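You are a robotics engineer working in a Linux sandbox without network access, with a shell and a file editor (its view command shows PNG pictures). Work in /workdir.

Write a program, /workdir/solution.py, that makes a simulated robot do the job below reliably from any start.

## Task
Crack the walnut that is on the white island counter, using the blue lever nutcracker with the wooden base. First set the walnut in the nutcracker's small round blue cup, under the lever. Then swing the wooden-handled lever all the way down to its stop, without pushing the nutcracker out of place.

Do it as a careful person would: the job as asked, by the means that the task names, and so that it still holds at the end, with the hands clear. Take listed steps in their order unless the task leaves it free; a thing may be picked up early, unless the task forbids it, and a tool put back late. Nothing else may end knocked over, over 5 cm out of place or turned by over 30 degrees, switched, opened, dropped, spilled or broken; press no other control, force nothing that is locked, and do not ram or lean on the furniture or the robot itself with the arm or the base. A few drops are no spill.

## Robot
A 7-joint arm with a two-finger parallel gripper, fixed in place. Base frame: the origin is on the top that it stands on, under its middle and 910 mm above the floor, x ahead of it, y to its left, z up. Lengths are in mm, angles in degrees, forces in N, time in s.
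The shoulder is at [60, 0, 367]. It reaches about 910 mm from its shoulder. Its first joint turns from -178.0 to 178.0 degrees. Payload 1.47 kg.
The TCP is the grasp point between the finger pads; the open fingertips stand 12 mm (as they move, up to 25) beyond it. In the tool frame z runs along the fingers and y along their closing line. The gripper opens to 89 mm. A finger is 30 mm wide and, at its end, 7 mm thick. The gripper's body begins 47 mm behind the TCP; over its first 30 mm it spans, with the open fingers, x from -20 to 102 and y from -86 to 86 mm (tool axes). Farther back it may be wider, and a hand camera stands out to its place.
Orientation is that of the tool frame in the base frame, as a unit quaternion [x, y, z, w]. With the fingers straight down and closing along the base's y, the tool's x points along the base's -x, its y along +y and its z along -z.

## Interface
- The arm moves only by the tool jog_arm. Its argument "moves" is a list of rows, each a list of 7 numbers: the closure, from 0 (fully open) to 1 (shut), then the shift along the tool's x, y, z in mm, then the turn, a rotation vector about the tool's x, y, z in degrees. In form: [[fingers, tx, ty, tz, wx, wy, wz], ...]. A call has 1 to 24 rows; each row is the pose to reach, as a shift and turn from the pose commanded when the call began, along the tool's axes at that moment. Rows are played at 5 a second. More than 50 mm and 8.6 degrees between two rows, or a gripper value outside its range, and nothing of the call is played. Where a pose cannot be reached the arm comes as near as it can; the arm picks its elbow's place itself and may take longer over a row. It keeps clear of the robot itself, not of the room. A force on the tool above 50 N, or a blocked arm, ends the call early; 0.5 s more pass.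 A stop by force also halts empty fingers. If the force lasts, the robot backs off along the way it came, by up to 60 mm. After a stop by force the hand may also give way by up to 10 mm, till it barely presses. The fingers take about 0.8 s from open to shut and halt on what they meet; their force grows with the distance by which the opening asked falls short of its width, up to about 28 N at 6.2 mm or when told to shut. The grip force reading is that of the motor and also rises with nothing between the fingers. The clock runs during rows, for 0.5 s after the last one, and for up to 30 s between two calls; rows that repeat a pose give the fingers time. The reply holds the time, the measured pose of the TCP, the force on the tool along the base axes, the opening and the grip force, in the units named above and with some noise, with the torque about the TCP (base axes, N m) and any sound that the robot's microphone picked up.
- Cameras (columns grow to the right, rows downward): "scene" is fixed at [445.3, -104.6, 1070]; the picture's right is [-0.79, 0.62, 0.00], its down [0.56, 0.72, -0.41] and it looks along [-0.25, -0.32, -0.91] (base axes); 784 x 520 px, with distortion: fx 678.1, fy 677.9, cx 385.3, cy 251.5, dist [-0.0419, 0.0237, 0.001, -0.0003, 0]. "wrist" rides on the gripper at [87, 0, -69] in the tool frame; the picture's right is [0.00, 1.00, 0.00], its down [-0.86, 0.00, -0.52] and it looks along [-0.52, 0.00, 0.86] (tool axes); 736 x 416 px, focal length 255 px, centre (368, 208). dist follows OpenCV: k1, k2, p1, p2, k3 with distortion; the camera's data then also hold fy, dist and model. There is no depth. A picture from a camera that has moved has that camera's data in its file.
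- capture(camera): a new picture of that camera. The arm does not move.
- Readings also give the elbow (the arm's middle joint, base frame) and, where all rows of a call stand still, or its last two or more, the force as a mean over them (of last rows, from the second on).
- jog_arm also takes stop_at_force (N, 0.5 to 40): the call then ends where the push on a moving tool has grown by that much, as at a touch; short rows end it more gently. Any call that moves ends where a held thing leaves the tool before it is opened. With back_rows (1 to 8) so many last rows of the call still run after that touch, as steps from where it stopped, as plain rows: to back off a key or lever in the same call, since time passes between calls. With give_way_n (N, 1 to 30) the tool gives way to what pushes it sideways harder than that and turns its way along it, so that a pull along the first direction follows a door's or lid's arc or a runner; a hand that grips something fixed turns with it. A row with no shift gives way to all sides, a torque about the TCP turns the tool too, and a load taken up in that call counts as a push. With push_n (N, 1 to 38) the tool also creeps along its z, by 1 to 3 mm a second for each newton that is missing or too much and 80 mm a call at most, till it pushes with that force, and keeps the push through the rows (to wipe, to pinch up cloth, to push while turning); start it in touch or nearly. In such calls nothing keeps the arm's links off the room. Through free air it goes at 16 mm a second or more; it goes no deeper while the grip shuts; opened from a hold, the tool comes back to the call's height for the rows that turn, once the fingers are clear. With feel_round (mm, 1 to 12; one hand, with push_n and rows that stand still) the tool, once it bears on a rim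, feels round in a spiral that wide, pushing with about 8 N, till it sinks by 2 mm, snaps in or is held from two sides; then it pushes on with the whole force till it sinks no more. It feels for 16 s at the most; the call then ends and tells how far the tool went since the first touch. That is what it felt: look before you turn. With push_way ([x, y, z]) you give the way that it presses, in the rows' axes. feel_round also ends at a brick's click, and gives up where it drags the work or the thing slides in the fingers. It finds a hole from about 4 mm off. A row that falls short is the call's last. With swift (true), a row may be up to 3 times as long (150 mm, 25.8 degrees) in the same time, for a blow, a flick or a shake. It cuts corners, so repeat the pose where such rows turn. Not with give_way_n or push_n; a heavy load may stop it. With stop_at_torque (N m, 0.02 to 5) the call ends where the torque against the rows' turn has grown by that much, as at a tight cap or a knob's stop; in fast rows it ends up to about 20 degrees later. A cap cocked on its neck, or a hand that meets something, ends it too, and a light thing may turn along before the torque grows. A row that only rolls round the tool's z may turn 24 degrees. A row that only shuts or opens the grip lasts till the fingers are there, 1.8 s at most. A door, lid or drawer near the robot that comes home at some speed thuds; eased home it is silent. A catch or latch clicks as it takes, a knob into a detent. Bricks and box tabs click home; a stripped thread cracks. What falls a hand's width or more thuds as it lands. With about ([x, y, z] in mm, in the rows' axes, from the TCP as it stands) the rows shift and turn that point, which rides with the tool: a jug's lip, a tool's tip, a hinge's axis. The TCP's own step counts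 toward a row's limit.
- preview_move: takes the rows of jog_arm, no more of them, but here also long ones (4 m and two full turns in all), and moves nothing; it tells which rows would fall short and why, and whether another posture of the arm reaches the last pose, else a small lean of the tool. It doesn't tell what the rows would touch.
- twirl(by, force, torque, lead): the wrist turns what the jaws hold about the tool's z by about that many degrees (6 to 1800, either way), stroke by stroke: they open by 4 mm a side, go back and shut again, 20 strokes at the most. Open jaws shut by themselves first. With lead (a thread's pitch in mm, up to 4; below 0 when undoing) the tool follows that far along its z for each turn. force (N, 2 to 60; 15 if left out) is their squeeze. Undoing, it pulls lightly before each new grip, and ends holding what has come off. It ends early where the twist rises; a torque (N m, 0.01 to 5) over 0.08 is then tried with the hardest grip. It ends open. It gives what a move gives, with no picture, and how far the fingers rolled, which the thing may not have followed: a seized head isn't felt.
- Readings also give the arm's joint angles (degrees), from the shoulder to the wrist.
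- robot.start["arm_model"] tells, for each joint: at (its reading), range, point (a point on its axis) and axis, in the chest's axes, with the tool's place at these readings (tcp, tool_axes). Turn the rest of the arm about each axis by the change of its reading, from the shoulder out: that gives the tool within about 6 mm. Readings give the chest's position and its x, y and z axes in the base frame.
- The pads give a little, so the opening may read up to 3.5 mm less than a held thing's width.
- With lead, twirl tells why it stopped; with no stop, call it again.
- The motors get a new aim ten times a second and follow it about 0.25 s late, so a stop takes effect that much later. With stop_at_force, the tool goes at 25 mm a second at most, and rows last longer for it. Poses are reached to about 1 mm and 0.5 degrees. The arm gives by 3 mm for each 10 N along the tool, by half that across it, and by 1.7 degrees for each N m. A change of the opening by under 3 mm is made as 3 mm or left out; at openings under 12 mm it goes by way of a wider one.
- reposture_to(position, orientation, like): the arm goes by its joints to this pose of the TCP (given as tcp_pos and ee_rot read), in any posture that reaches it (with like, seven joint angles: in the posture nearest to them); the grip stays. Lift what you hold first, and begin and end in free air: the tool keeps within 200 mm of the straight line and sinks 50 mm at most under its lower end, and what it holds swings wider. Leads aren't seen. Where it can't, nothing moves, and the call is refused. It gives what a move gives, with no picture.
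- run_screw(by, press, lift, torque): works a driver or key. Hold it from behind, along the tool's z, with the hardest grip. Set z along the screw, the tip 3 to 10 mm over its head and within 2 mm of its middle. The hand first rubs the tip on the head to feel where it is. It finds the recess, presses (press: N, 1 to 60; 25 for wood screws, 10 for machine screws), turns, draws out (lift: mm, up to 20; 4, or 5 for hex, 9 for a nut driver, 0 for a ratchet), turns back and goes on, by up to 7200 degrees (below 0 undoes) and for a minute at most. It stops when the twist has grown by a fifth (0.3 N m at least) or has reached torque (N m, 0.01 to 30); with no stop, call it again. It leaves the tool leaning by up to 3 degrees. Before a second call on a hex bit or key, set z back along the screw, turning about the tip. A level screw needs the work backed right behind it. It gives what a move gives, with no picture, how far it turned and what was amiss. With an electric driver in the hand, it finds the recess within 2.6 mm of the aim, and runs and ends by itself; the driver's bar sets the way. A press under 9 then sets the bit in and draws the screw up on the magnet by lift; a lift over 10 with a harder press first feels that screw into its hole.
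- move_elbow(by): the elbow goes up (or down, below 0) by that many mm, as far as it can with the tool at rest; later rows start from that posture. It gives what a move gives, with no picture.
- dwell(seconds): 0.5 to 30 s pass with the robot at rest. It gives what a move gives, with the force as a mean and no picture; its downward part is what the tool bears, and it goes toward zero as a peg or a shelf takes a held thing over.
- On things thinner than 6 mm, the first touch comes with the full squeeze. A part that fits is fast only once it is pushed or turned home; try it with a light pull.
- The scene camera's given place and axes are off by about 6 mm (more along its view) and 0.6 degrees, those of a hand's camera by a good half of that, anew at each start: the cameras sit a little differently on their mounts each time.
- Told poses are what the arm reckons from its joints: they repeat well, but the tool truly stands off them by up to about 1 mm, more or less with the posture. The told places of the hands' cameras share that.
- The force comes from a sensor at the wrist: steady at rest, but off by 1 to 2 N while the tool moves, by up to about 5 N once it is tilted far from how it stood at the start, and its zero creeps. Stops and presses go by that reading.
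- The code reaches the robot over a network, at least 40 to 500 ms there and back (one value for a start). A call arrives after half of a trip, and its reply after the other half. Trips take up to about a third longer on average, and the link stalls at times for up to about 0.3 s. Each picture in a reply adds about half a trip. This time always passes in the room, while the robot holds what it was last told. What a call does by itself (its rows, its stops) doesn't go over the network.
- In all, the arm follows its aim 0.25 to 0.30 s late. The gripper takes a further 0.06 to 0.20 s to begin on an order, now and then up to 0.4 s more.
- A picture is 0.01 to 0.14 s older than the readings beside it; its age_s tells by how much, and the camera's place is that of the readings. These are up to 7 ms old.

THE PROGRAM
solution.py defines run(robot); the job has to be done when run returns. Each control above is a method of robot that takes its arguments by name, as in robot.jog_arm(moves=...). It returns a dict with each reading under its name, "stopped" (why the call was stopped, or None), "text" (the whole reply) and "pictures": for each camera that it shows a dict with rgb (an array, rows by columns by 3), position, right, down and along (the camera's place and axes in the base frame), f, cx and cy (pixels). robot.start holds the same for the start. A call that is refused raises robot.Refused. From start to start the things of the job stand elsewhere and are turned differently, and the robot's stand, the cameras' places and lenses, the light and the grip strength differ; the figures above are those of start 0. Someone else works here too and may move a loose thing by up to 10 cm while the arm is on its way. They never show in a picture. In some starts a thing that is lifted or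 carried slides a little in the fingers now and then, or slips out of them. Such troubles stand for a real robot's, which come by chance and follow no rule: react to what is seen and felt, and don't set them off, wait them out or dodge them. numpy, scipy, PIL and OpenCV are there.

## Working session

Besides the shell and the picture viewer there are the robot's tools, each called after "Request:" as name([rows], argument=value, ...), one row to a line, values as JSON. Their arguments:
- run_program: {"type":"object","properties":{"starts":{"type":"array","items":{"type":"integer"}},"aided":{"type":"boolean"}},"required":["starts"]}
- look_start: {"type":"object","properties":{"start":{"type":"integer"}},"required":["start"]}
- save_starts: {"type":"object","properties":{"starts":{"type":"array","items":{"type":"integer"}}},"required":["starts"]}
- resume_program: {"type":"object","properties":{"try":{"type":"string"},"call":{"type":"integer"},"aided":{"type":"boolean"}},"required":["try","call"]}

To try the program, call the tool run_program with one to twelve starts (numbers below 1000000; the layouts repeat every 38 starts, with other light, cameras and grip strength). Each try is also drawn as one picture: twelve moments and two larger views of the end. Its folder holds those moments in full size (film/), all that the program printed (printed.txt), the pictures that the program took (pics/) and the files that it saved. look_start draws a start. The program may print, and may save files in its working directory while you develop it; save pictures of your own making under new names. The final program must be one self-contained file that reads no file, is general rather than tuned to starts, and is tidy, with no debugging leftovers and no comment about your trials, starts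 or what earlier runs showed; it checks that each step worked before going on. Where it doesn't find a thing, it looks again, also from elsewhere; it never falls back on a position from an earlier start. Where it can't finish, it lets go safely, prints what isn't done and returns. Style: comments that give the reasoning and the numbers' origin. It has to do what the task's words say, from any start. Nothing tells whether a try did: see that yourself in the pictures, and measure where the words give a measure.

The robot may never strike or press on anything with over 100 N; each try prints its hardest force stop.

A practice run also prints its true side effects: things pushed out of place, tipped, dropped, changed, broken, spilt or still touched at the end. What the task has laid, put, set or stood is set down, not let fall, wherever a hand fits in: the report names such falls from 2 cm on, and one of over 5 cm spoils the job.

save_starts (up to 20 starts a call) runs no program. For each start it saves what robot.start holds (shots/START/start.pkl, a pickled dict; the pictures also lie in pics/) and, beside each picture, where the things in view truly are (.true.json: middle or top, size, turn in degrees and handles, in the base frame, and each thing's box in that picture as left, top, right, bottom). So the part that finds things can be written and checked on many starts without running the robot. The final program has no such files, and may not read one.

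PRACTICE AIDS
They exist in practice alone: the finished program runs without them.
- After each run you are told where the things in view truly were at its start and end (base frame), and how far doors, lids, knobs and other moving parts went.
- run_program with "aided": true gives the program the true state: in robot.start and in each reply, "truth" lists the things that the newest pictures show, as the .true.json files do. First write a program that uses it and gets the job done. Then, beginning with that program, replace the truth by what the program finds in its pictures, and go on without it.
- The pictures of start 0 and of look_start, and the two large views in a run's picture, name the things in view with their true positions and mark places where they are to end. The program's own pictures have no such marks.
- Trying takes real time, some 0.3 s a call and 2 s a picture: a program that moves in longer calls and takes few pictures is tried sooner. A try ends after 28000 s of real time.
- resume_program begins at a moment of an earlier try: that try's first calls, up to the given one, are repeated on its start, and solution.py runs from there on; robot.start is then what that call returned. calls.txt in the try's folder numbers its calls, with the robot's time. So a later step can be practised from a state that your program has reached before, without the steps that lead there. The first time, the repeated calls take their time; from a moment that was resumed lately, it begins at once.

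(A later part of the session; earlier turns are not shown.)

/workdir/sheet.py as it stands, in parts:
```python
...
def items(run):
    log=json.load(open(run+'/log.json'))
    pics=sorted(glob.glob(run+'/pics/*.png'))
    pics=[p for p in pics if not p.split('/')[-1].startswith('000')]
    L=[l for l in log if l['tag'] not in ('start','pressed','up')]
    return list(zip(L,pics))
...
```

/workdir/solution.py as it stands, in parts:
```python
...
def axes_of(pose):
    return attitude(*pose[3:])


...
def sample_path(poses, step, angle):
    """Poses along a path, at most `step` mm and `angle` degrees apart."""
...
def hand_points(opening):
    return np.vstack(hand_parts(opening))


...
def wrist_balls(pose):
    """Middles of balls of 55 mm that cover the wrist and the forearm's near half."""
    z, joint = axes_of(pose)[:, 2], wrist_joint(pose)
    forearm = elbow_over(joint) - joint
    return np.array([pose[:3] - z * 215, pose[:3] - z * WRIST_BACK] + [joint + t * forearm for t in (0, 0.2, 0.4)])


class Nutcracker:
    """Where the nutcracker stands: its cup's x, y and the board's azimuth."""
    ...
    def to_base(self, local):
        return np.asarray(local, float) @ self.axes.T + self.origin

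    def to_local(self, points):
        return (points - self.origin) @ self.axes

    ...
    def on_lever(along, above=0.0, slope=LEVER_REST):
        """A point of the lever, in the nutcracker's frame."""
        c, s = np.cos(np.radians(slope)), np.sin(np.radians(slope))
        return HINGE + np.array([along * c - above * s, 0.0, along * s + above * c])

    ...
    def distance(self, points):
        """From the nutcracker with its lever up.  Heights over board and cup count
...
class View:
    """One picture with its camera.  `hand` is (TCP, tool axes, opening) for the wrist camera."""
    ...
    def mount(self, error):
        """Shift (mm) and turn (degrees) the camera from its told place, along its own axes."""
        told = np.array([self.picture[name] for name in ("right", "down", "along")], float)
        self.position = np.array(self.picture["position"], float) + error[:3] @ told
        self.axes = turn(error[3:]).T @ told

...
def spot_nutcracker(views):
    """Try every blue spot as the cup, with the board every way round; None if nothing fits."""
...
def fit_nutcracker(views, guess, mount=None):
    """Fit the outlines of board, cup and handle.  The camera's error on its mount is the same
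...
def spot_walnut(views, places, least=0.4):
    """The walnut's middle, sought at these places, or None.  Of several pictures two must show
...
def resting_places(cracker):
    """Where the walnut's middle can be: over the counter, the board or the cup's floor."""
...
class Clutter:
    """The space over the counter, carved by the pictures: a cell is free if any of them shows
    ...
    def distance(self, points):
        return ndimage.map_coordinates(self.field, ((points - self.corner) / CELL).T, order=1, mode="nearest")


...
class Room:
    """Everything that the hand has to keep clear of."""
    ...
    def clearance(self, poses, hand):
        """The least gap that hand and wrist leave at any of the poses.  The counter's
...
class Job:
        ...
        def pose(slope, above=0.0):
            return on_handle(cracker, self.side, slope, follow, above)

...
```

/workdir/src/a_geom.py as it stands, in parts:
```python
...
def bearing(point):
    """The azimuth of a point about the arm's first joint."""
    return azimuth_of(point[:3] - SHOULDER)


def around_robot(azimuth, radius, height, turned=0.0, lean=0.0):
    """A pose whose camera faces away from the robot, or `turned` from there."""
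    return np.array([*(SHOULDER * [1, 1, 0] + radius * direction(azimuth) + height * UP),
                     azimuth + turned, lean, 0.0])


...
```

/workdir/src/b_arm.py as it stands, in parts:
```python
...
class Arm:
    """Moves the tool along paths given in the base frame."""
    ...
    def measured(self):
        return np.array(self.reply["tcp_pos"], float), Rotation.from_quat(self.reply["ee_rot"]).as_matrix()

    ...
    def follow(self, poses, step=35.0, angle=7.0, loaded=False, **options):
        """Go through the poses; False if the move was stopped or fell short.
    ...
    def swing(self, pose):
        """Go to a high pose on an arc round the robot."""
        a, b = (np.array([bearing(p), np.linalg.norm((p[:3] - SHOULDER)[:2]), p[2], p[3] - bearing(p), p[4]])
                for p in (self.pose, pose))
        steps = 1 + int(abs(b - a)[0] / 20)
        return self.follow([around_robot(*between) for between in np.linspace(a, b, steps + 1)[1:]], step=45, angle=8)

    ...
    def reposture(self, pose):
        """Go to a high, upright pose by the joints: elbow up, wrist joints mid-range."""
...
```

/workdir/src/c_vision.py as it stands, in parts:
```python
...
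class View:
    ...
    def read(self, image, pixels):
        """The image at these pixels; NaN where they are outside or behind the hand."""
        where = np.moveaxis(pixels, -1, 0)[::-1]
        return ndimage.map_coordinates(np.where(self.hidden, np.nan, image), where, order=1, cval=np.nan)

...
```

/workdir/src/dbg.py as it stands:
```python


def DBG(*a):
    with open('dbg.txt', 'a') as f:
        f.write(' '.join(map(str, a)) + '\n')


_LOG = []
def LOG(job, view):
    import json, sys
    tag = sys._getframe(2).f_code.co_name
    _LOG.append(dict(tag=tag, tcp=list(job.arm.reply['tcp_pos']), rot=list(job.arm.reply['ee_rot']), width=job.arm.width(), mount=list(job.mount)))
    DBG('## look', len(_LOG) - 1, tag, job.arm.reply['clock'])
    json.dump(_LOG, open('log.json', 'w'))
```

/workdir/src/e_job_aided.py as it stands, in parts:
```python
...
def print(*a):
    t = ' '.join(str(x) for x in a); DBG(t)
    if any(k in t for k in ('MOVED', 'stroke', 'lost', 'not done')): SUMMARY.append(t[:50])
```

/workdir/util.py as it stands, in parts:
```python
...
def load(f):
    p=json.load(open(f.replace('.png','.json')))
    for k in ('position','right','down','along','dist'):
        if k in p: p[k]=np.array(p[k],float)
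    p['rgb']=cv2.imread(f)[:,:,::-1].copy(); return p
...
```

View /tmp/s.png

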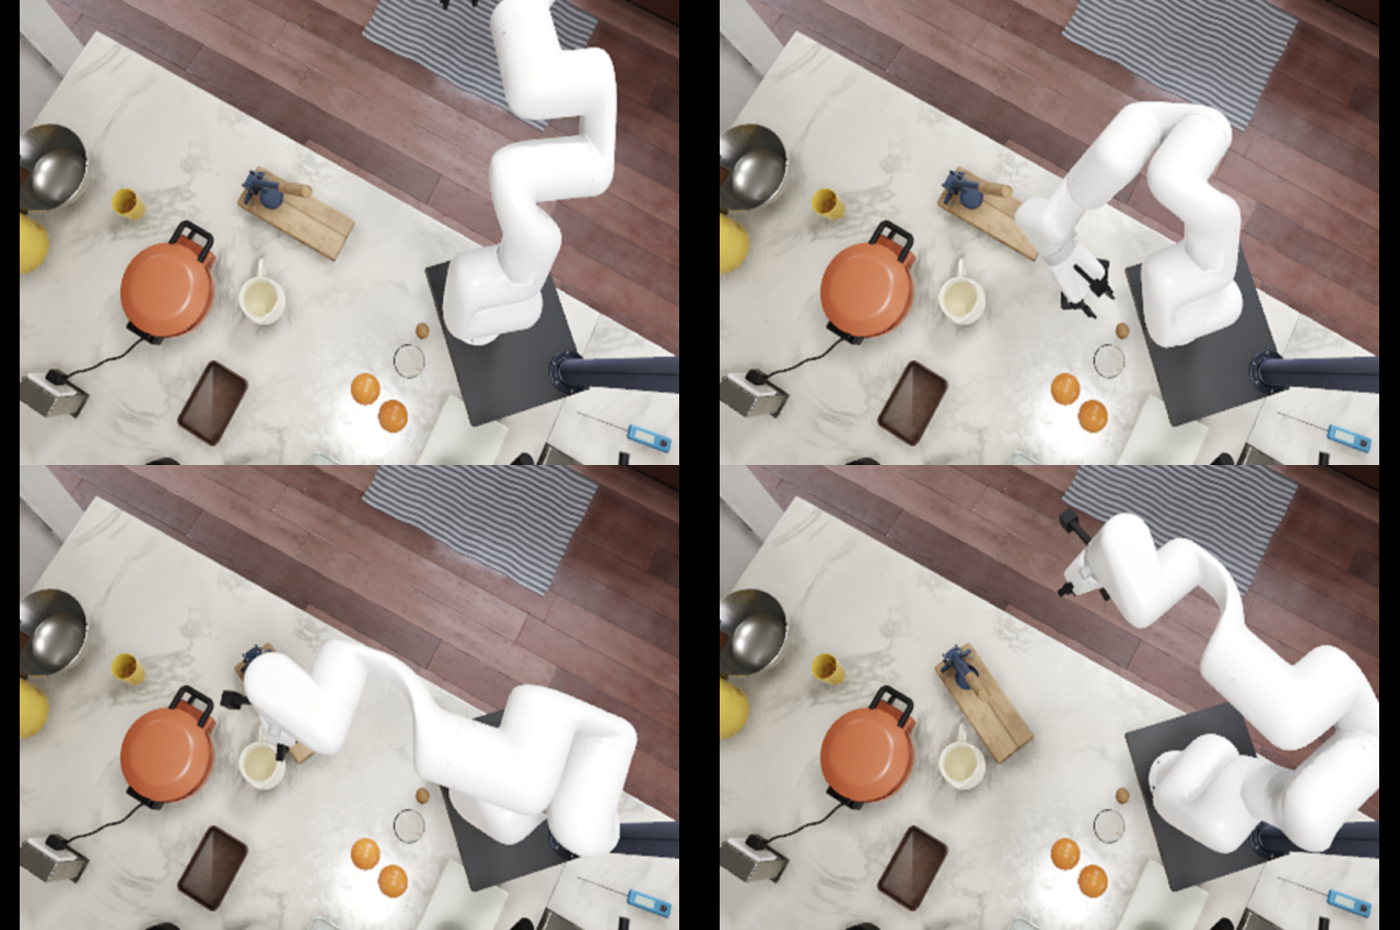

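```bash
cd /workdir && cat > t19.py <<'E'
import numpy as np, solution as S
from solution import *
N=Nutcracker(445.96,-402.16,134.93)
way=[np.array(p,float) for p in [[222.0, -81.0, 92.0, 118.0, 55.0, 0.0], [277.0, -193.0, 130.0, 38.0, 55.0, 0.0], [313.0, -384.0, 220.0, 53.0, 55.0, 0.0], [578.0, -260.0, 400.0, 53.0, 0.0, 0.0]]]
hand=hand_points(51.8)
for p in sample_path(way,20,8):
    pts=hand@axes_of(p).T+p[:3]; d=N.distance(pts); d2=N.distance(pts[::2]); b=wrist_balls(p)
    print(p.round(), d.min().round(1), d2.min().round(1), hand[d.argmin()].round(), N.to_local(pts[d.argmin()]).round(), (N.distance(b)-55).round())
print(N.to_base(N.on_lever(264)))
E
python3 t19.py
```

```text
[228. -92.  96. 110.  55.   0.] 105.9 105.9 [   5.   38. -200.] [212. -31. 215.] [ 46.  19.  52. 105. 167.]
[ 233. -103.  100.  102.   55.    0.] 94.7 95.1 [  16.   38. -200.] [212.  -8. 228.] [ 50.  29.  59. 110. 172.]
[ 238. -115.  103.   94.   55.    0.] 90.6 90.6 [  27.   38. -200.] [213.  12. 240.] [ 59.  47.  72. 120. 180.]
[ 244. -126.  107.   86.   55.    0.] 92.9 93.4 [  38.   38. -200.] [216.  30. 253.] [ 73.  69.  88. 133. 190.]
[ 250. -137.  111.   78.   55.    0.] 100.1 101.9 [  38.   38. -200.] [217.  50. 257.] [ 89.  90. 105. 147. 201.]
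[ 255. -148.  115.   70.   55.    0.] 110.2 113.2 [  38.   46. -155.] [228.  32. 235.] [105. 111. 123. 162. 213.]
[ 260. -159.  119.   62.   55.    0.] 113.3 117.4 [  38.   46. -155.] [228.  47. 239.] [121. 131. 139. 176. 226.]
[ 266. -171.  122.   54.   55.    0.] 118.2 123.2 [  36.   47. -144.] [230.  53. 235.] [135. 148. 154. 189. 238.]
[ 272. -182.  126.   46.   55.    0.] 121.3 127.8 [  33.   48. -123.] [230.  48. 224.] [148. 164. 166. 202. 249.]
[ 277. -193.  130.   38.   55.    0.] 122.2 124.6 [  30.   49. -101.] [227.  43. 213.] [158. 177. 177. 212. 259.]
[ 280. -210.  138.   39.   55.    0.] 108.8 109.2 [  30.   49. -101.] [210.  52. 221.] [151. 171. 172. 208. 256.]
[ 284. -228.  146.   41.   55.    0.] 93.6 93.9 [104.  14. -74.] [224.  -7. 274.] [146. 168. 169. 204. 252.]
[ 287. -245.  155.   42.   55.    0.] 78.5 78.7 [102.  14. -67.] [209.  -1. 277.] [143. 167. 168. 202. 248.]
[ 290. -262.  163.   43.   55.    0.] 65.0 65.0 [102.  14. -67.] [195.   8. 285.] [143. 168. 168. 200. 245.]
[ 293. -280.  171.   45.   55.    0.] 54.0 54.0 [ 98.  14. -67.] [180.  20. 290.] [144. 171. 170. 199. 242.]
[ 297. -297.  179.   46.   55.    0.] 47.1 47.3 [ 94.  14. -67.] [166.  32. 295.] [149. 176. 174. 199. 239.]
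[ 300. -315.  187.   48.   55.    0.] 45.5 45.6 [ 94.  14. -67.] [151.  42. 303.] [155. 183. 180. 201. 237.]
[ 303. -332.  195.   49.   55.    0.] 47.6 47.6 [ 9. 40. 12.] [112.  34. 196.] [164. 192. 187. 203. 236.]
[ 306. -349.  204.   50.   55.    0.] 38.9 38.9 [15. 33. 22.] [106.  32. 203.] [174. 203. 196. 207. 235.]
[ 310. -367.  212.   52.   55.    0.] 35.4 35.4 [15. 33. 22.] [ 92.  41. 211.] [185. 215. 207. 212. 234.]
[ 313. -384.  220.   53.   55.    0.] 38.8 38.8 [15. 33. 22.] [ 78.  50. 220.] [198. 228. 219. 218. 234.]
[ 328. -377.  230.   53.   52.    0.] 22.9 22.9 [15. 33. 22.] [ 72.  35. 228.] [183. 214. 206. 211. 233.]
[ 342. -370.  240.   53.   49.    0.] 9.6 10.8 [15. 26. 22.] [ 74.  21. 237.] [171. 201. 196. 207. 234.]
[ 357. -363.  250.   53.   46.    0.] 4.9 4.9 [15. 26. 22.] [ 68.   6. 245.] [160. 192. 188. 204. 237.]
[ 372. -356.  260.   53.   43.    0.] -2.6 -2.6 [ 15. -26.   9.] [113.   7. 264.] [153. 185. 183. 204. 240.]
[ 387. -350.  270.   53.   40.    0.] -10.9 -10.9 [  9. -33.   4.] [113.  -0. 272.] [149. 181. 181. 205. 244.]
[ 401. -343.  280.   53.   37.    0.] -10.9 -7.9 [-15. -33.   9.] [105.   1. 264.] [149. 181. 182. 208. 249.]
[ 416. -336.  290.   53.   34.    0.] 5.2 9.5 [-15. -33.   9.] [100. -13. 275.] [152. 184. 185. 213. 255.]
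[ 431. -329.  300.   53.   31.    0.] 22.1 25.9 [-15. -43. -19.] [102. -13. 309.] [159. 190. 190. 219. 261.]
[ 446. -322.  310.   53.   28.    0.] 40.4 43.7 [-15. -43. -19.] [ 96. -29. 320.] [169. 199. 198. 226. 267.]
[ 460. -315.  320.   53.   24.    0.] 59.6 62.7 [-15. -33.  15.] [ 83. -60. 300.] [181. 210. 208. 233. 273.]
[ 475. -308.  330.   53.   21.    0.] 77.3 81.0 [-15. -33.  22.] [ 78. -76. 304.] [196. 224. 219. 242. 279.]
[ 490. -301.  340.   53.   18.    0.] 95.0 98.7 [-15. -33.  22.] [ 72. -90. 314.] [212. 240. 232. 252. 285.]
[ 504. -294.  350.   53.   15.    0.] 112.7 116.5 [-15. -33.  22.] [  66. -104.  325.] [230. 258. 247. 262. 291.]
[ 519. -288.  360.   53.   12.    0.] 130.5 134.3 [-15. -33.  22.] [  61. -118.  335.] [249. 277. 263. 273. 297.]
[ 534. -281.  370.   53.    9.    0.] 148.4 152.2 [-15. -33.  22.] [  55. -132.  346.] [270. 297. 280. 285. 304.]
[ 549. -274.  380.   53.    6.    0.] 166.4 170.1 [-15. -33.  22.] [  49. -146.  356.] [291. 318. 299. 298. 310.]
[ 563. -267.  390.   53.    3.    0.] 184.6 188.3 [-15. -33.  22.] [  44. -160.  367.] [312. 339. 318. 311. 317.]
[ 578. -260.  400.   53.    0.    0.] 203.0 206.5 [-15. -33.  22.] [  38. -174.  378.] [334. 361. 338. 325. 324.]
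[ 360.01317996 -316.00291527  284.23573298]
```

```bash
cd /workdir && cat sheet.py; cat data.py | head -40; ls runs/023_start48/pics | head -5; cat runs/023_start48/pics/001*.json
```

```text
import sys,glob,json,cv2,numpy as np
def items(run):
    log=json.load(open(run+'/log.json'))
    pics=sorted(glob.glob(run+'/pics/*.png'))
    pics=[p for p in pics if not p.split('/')[-1].startswith('000')]
    L=[l for l in log if l['tag'] not in ('start','pressed','up')]
    return list(zip(L,pics))
if __name__=='__main__':
    run=sys.argv[1]; tags=sys.argv[2].split(',') if len(sys.argv)>2 else None
    ims=[]
    for l,p in items(run):
        if tags and l['tag'] not in tags: continue
        im=cv2.resize(cv2.imread(p),(736,416)); cv2.putText(im,l['tag']+' '+p.split('/')[-1],(5,20),0,0.6,(0,255,255),2); ims.append(im)
    while len(ims)%2: ims.append(ims[0]*0)
    cv2.imwrite('/tmp/sheet.png',np.vstack([np.hstack(ims[i:i+2]) for i in range(0,len(ims),2)]))
import glob,json,numpy as np
from util import load
from sheet import items
RUNS=[r for r in sorted(glob.glob('runs/0[12][0-9]_*')) if glob.glob(r+'/log.json')]
def frames(run,tags=None):
    out=[]
    for l,p in items(run):
        if tags is None or any(l['tag'].startswith(t) for t in tags):
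            out.append((l,load(p)))
    return out
000_scene.json
000_scene.png
000_wrist.json
000_wrist.png
005_wrist.jsoncat: 'runs/023_start48/pics/001*.json': No such file or directory
```

```bash
cd /workdir && cat > rl.py <<'E'
"""Reload the views of an unaided try."""
import numpy as np, solution as S
from solution import *
from util import load
from sheet import items
S.DBG=lambda *a:None
def views(run,idx=None):
    out=[]
    for k,(l,p) in enumerate(items(run)):
        if idx is None or k in idx:
            v=View(load(p),(np.array(l['tcp']),Rotation.from_quat(l['rot']).as_matrix(),l['width'])); v.mount(np.array(l['mount'])); out.append(v)
    return out
def world(run,idx=range(1,10)):
    V=views(run,idx); N,m=fit_nutcracker(V,spot_nutcracker(V)); nut=spot_walnut(V,resting_places(N)); return V,N,m,nut,Clutter(V,N,nut)
def draw(C,name='/tmp/s.png'):
    import matplotlib; matplotlib.use('Agg'); import matplotlib.pyplot as P
    h=(C.raw*np.arange(1,C.raw.shape[2]+1)).max(2)*6.
    P.figure(figsize=(9,9)); P.imshow(np.where(h>0,h,np.nan).T,origin='lower',extent=[C.corner[0],C.corner[0]+6*h.shape[0],C.corner[1],C.corner[1]+6*h.shape[1]]); P.colorbar(); P.grid(); P.xlim(-300,900); P.ylim(-800,500); P.savefig(name,bbox_inches='tight')
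E
cat > t20.py <<'E'
from rl import *
V,N,m,nut,C=world('runs/023_start48')
R=Room(N,C.distance)
g=np.array([578.0, -260.0, 400.0, 53.0, 0.0, 0.0])
print(R.clearance([g],hand_points(52)))
draw(C)
E
python3 t20.py
```

```text
-9.348521725018237Traceback (most recent call last):
  File "/workdir/t20.py", line 6, in <module>
    draw(C)
    ~~~~^^^
  File "/workdir/rl.py", line 16, in draw
    import matplotlib; matplotlib.use('Agg'); import matplotlib.pyplot as P
    ^^^^^^^^^^^^^^^^^
ModuleNotFoundError: No module named 'matplotlib'
```

View /tmp/s.png

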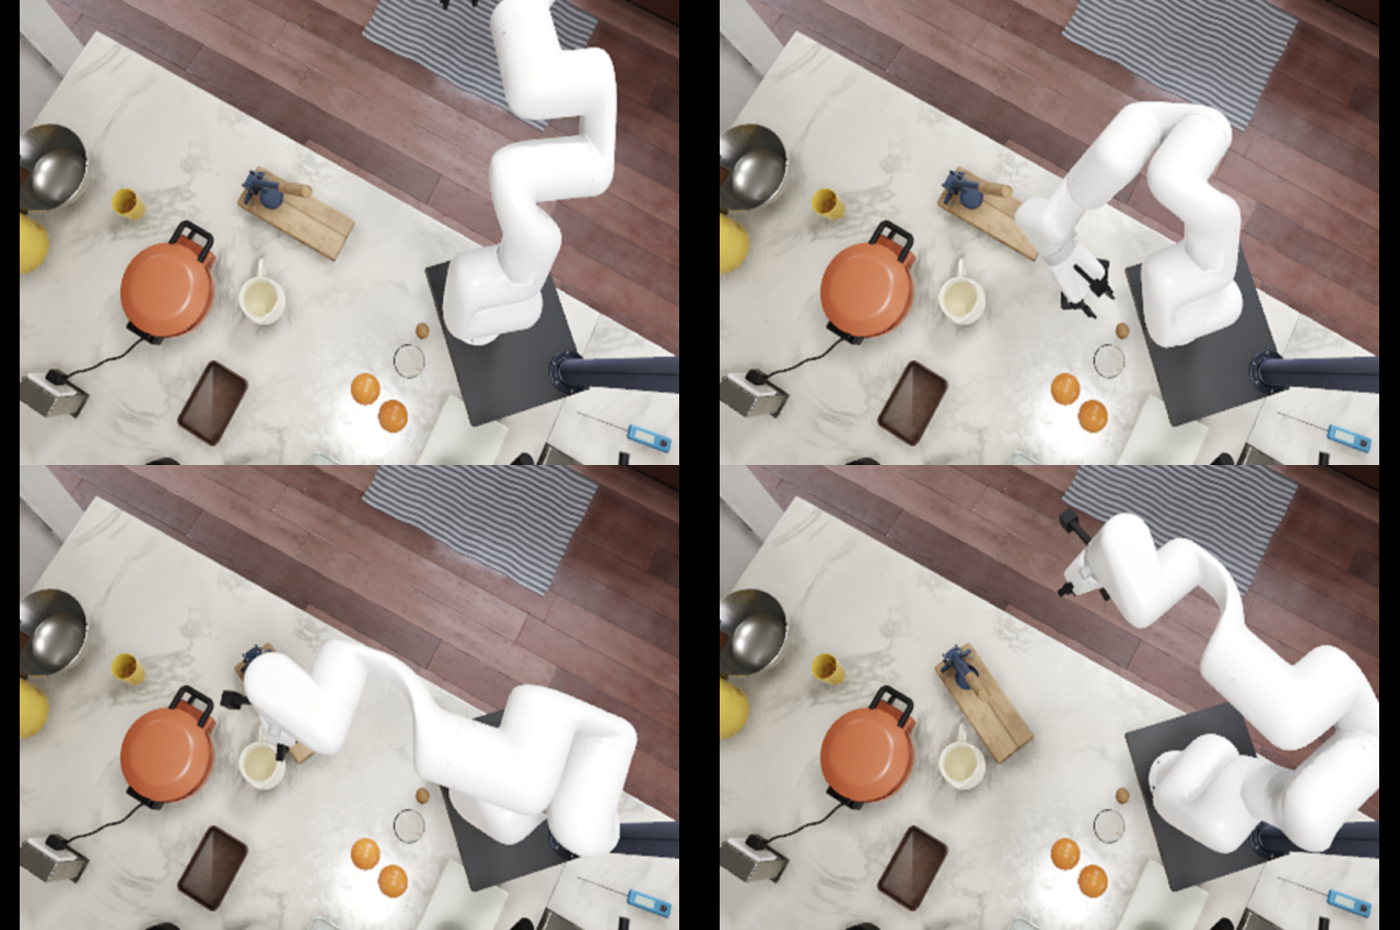

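```bash
cd /workdir && python3 - <<'E'
s=open('rl.py').read()
s=s[:s.index('def draw')]+'''def draw(C,name='/tmp/s.png'):
    h=(C.raw*np.arange(1,C.raw.shape[2]+1)).max(2)*6.
    im=cv2.applyColorMap(np.uint8(h/300*255),cv2.COLORMAP_JET); im[h==0]=255
    im=cv2.resize(im.transpose(1,0,2)[::-1],None,fx=4,fy=4,interpolation=cv2.INTER_NEAREST)
    P=lambda x,y:(int((x-C.corner[0])/6*4),int(im.shape[0]-(y-C.corner[1])/6*4))
    for v in range(-800,901,200):
        cv2.line(im,P(v,-850),P(v,850),(180,)*3); cv2.line(im,P(-800,v),P(900,v),(180,)*3)
        cv2.putText(im,str(v),P(v,-700),0,.5,(0,0,0)); cv2.putText(im,str(v),P(-300,v),0,.5,(0,0,0))
    a,b=P(-310,500),P(900,-760); im=im[a[1]:b[1],a[0]:b[0]]
    if name: cv2.imwrite(name,im)
    return im
'''
open('rl.py','w').write(s)
E
python3 t20.py
```

```text
-9.348521725018237
```

View /tmp/s.png

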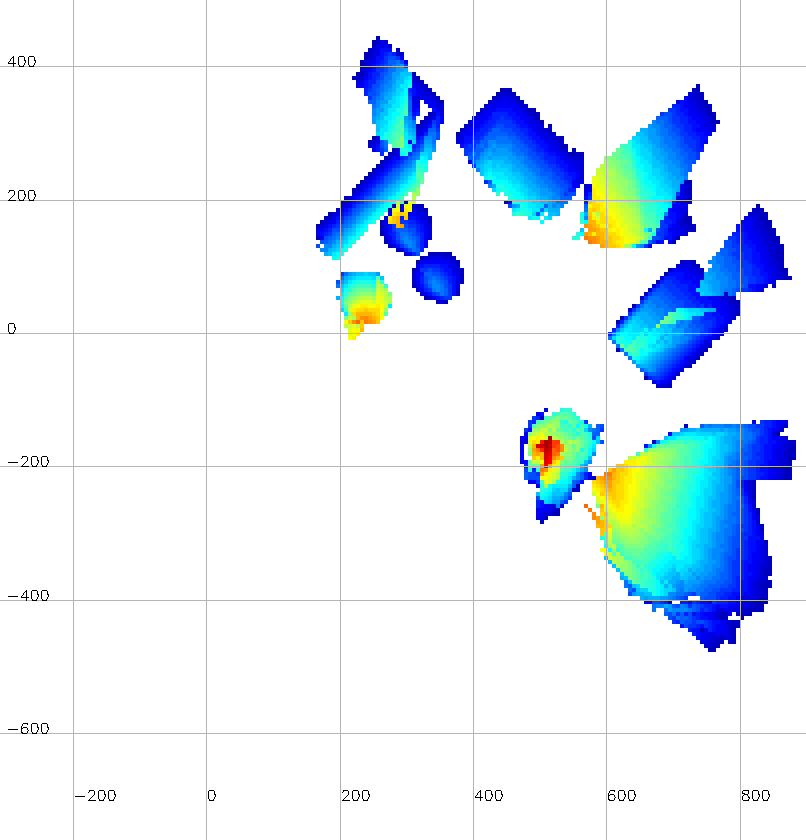

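```bash
cd /workdir && cat src/a_geom.py src/dbg.py src/b_arm.py > solution.py && cat >> solution.py <<'E'

def run(robot):
    arm = Arm(robot)
    def rep(tag, pose):
        p, a = arm.measured()
        print(tag, (p - pose[:3]).round(1), Rotation.from_matrix(a @ axes_of(pose).T).as_rotvec(degrees=True).round(2))
    b = bearing(arm.pose)
    for k, az in enumerate((b, b - 20, b + 20, b - 10)):
        home = around_robot(az, 400, 420)
        arm.swing(home); arm.reposture(home); rep('repost', home)
        arm.reply = robot.dwell(seconds=1); rep(' dwell', home)
        arm.frame, arm.pose = (home[:3], axes_of(home)), home
        arm.follow([home, home], loaded=True); rep(' hold', home)
        for p in (around_robot(az - 40, 580, 400), around_robot(az - 40, 400, 400, 80, 40), around_robot(az + 20, 350, 450, -60, 10), home):
            arm.follow([p], loaded=True); rep('  move', p)
            arm.reply = robot.dwell(seconds=1); rep('    dwell', p)
E
```

```text
(no output)
```

Request:
run_program(starts=[40])

```text
start 40: the program ran to its end; ended at 106 s after 48 calls; force stops 0; side effects: nutcracker lever was not taken as far as it goes; picture: runs/024_start40/film.png
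truly, at the start (base frame, mm): walnut middle [120.0, -211.0, 15.0], turned -93.0 degrees; nutcracker anvil top [446.0, -403.0, 32.0], turned -135.0 degrees; nutcracker lever middle [406.0, -364.0, 204.0], turned to -0.0 degrees (shut 0.0, open 55.0)
truly, at the end (base frame, mm): walnut middle [120.0, -211.0, 15.0], turned -93.0 degrees; nutcracker anvil top [446.0, -403.0, 32.0], turned -135.0 degrees; nutcracker lever middle [406.0, -364.0, 204.0], turned to -0.0 degrees (shut 0.0, open 55.0)
truly, parts that move: nutcracker lever turns from 0 (shut) to 55 (open) degrees: -0 at the start, -0 to -0 on the way, -0 at the end
repost [ 0.4 -0.3 -0.2] [-0.06 -0.25 -0.22]
 dwell [ 0.2 -0.4 -0.1] [-0.06 -0.25 -0.22]
 hold [ 0.2 -0.4 -0.1] [-0.06 -0.25 -0.22]
  move [-0.2 -0.3  0.2] [ 0.06 -0.1   0.14]
    dwell [ 0.3 -0.1 -0.2] [ 0.06 -0.1   0.14]
  move [0.1 0.2 0.6] [-0.31 -0.02 -0.15]
    dwell [-0.1  0.1  0.4] [-0.18 -0.1  -0.25]
  move [ 0.4 -0.5 -0.4] [ 0.12  0.   -0.32]
    dwell [ 0.1 -0.6 -0.2] [ 0.18 -0.08 -0.06]
  move [-0.2 -0.2 -0.1] [ 0.09 -0.08 -0.22]
    dwell [-0.  -0.1 -0.2] [ 0.    0.   -0.22]
repost [-0.6  0.2 -0.2] [ 0.07 -0.09 -0.26]
 dwell [-0.4  0.2 -0.1] [-0.02 -0.16 -0.26]
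 hold [-0.4  0.2 -0.1] [-0.02 -0.16 -0.26]
  move [-0.3  0.7 -0.3] [ 0.   -0.36  0.31]
    dwell [ 0.6  0.5 -0.2] [-0.07 -0.15  0.27]
  move [ 0.8 -0.2  0. ] [-0.07  0.12 -0.12]
    dwell [ 0.5 -0.1  0.1] [-0.07  0.12 -0.12]
  move [-0.2 -0.  -0.4] [0.04 0.33 0.07]
    dwell [-0.2 -0.  -0.3] [0.01 0.07 0.09]
  move [-0.2 -0.1 -0.5] [ 0.04 -0.41  0.06]
    dwell [-0.2 -0.1 -0.5] [ 0.05 -0.25 -0.1 ]
repost [ 0.4 -0.3  0.3] [ 0.16  0.04 -0.02]
 dwell [-0.1 -0.2 -0.2] [ 0.04 -0.16 -0.02]
 hold [-0.1 -0.2 -0.2] [ 0.04 -0.16 -0.02]
  move [-0.2 -0.3  0.4] [ 0.09  0.07 -0.26]
    dwell [ 0.1 -0.1  0.3] [ 0.02  0.16 -0.1 ]
  move [0.6 0.6 0.8] [-0.31  0.01  0.16]
    dwell [0.2 0.3 0.8] [-0.13 -0.02 -0.01]
  move [-0.2  0.1  0. ] [-0.04 -0.02 -0.15]
    dwell [-0.3  0.2 -0.1] [ 0.12 -0.02  0.01]
  move [-0.1 -0.6  0.2] [-0.22 -0.14  0.13]
    dwell [-0.2 -0.2  0. ] [-0.26  0.02 -0.02]
repost [ 0.  -0.4 -0.2] [ 0.16 -0.   -0.03]
 dwell [-0.1 -0.4 -0.2] [ 0.16 -0.   -0.03]
 hold [-0.1 -0.4 -0.2] [ 0.16 -0.   -0.03]
  move [-0.8 -0.3  0.6] [-0.01 -0.26 -0.22]
    dwell [-0.3  0.  -0.1] [-0.01 -0.26 -0.12]
  move [ 0.1 -0.2  0.7] [0.01 0.42 0.02]
    dwell [-0.2  0.   0.5] [0.06 0.28 0.08]
  move [ 0.5  0.2 -0.3] [ 0.06 -0.06 -0.03]
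    dwell [ 0.2  0.4 -0.2] [ 0.07 -0.06  0.07]
  move [-0.1 -0.6 -0.3] [ 0.07 -0.41  0.05]
    dwell [ 0.2 -0.2 -0.5] [-0.   -0.16 -0.19]
```

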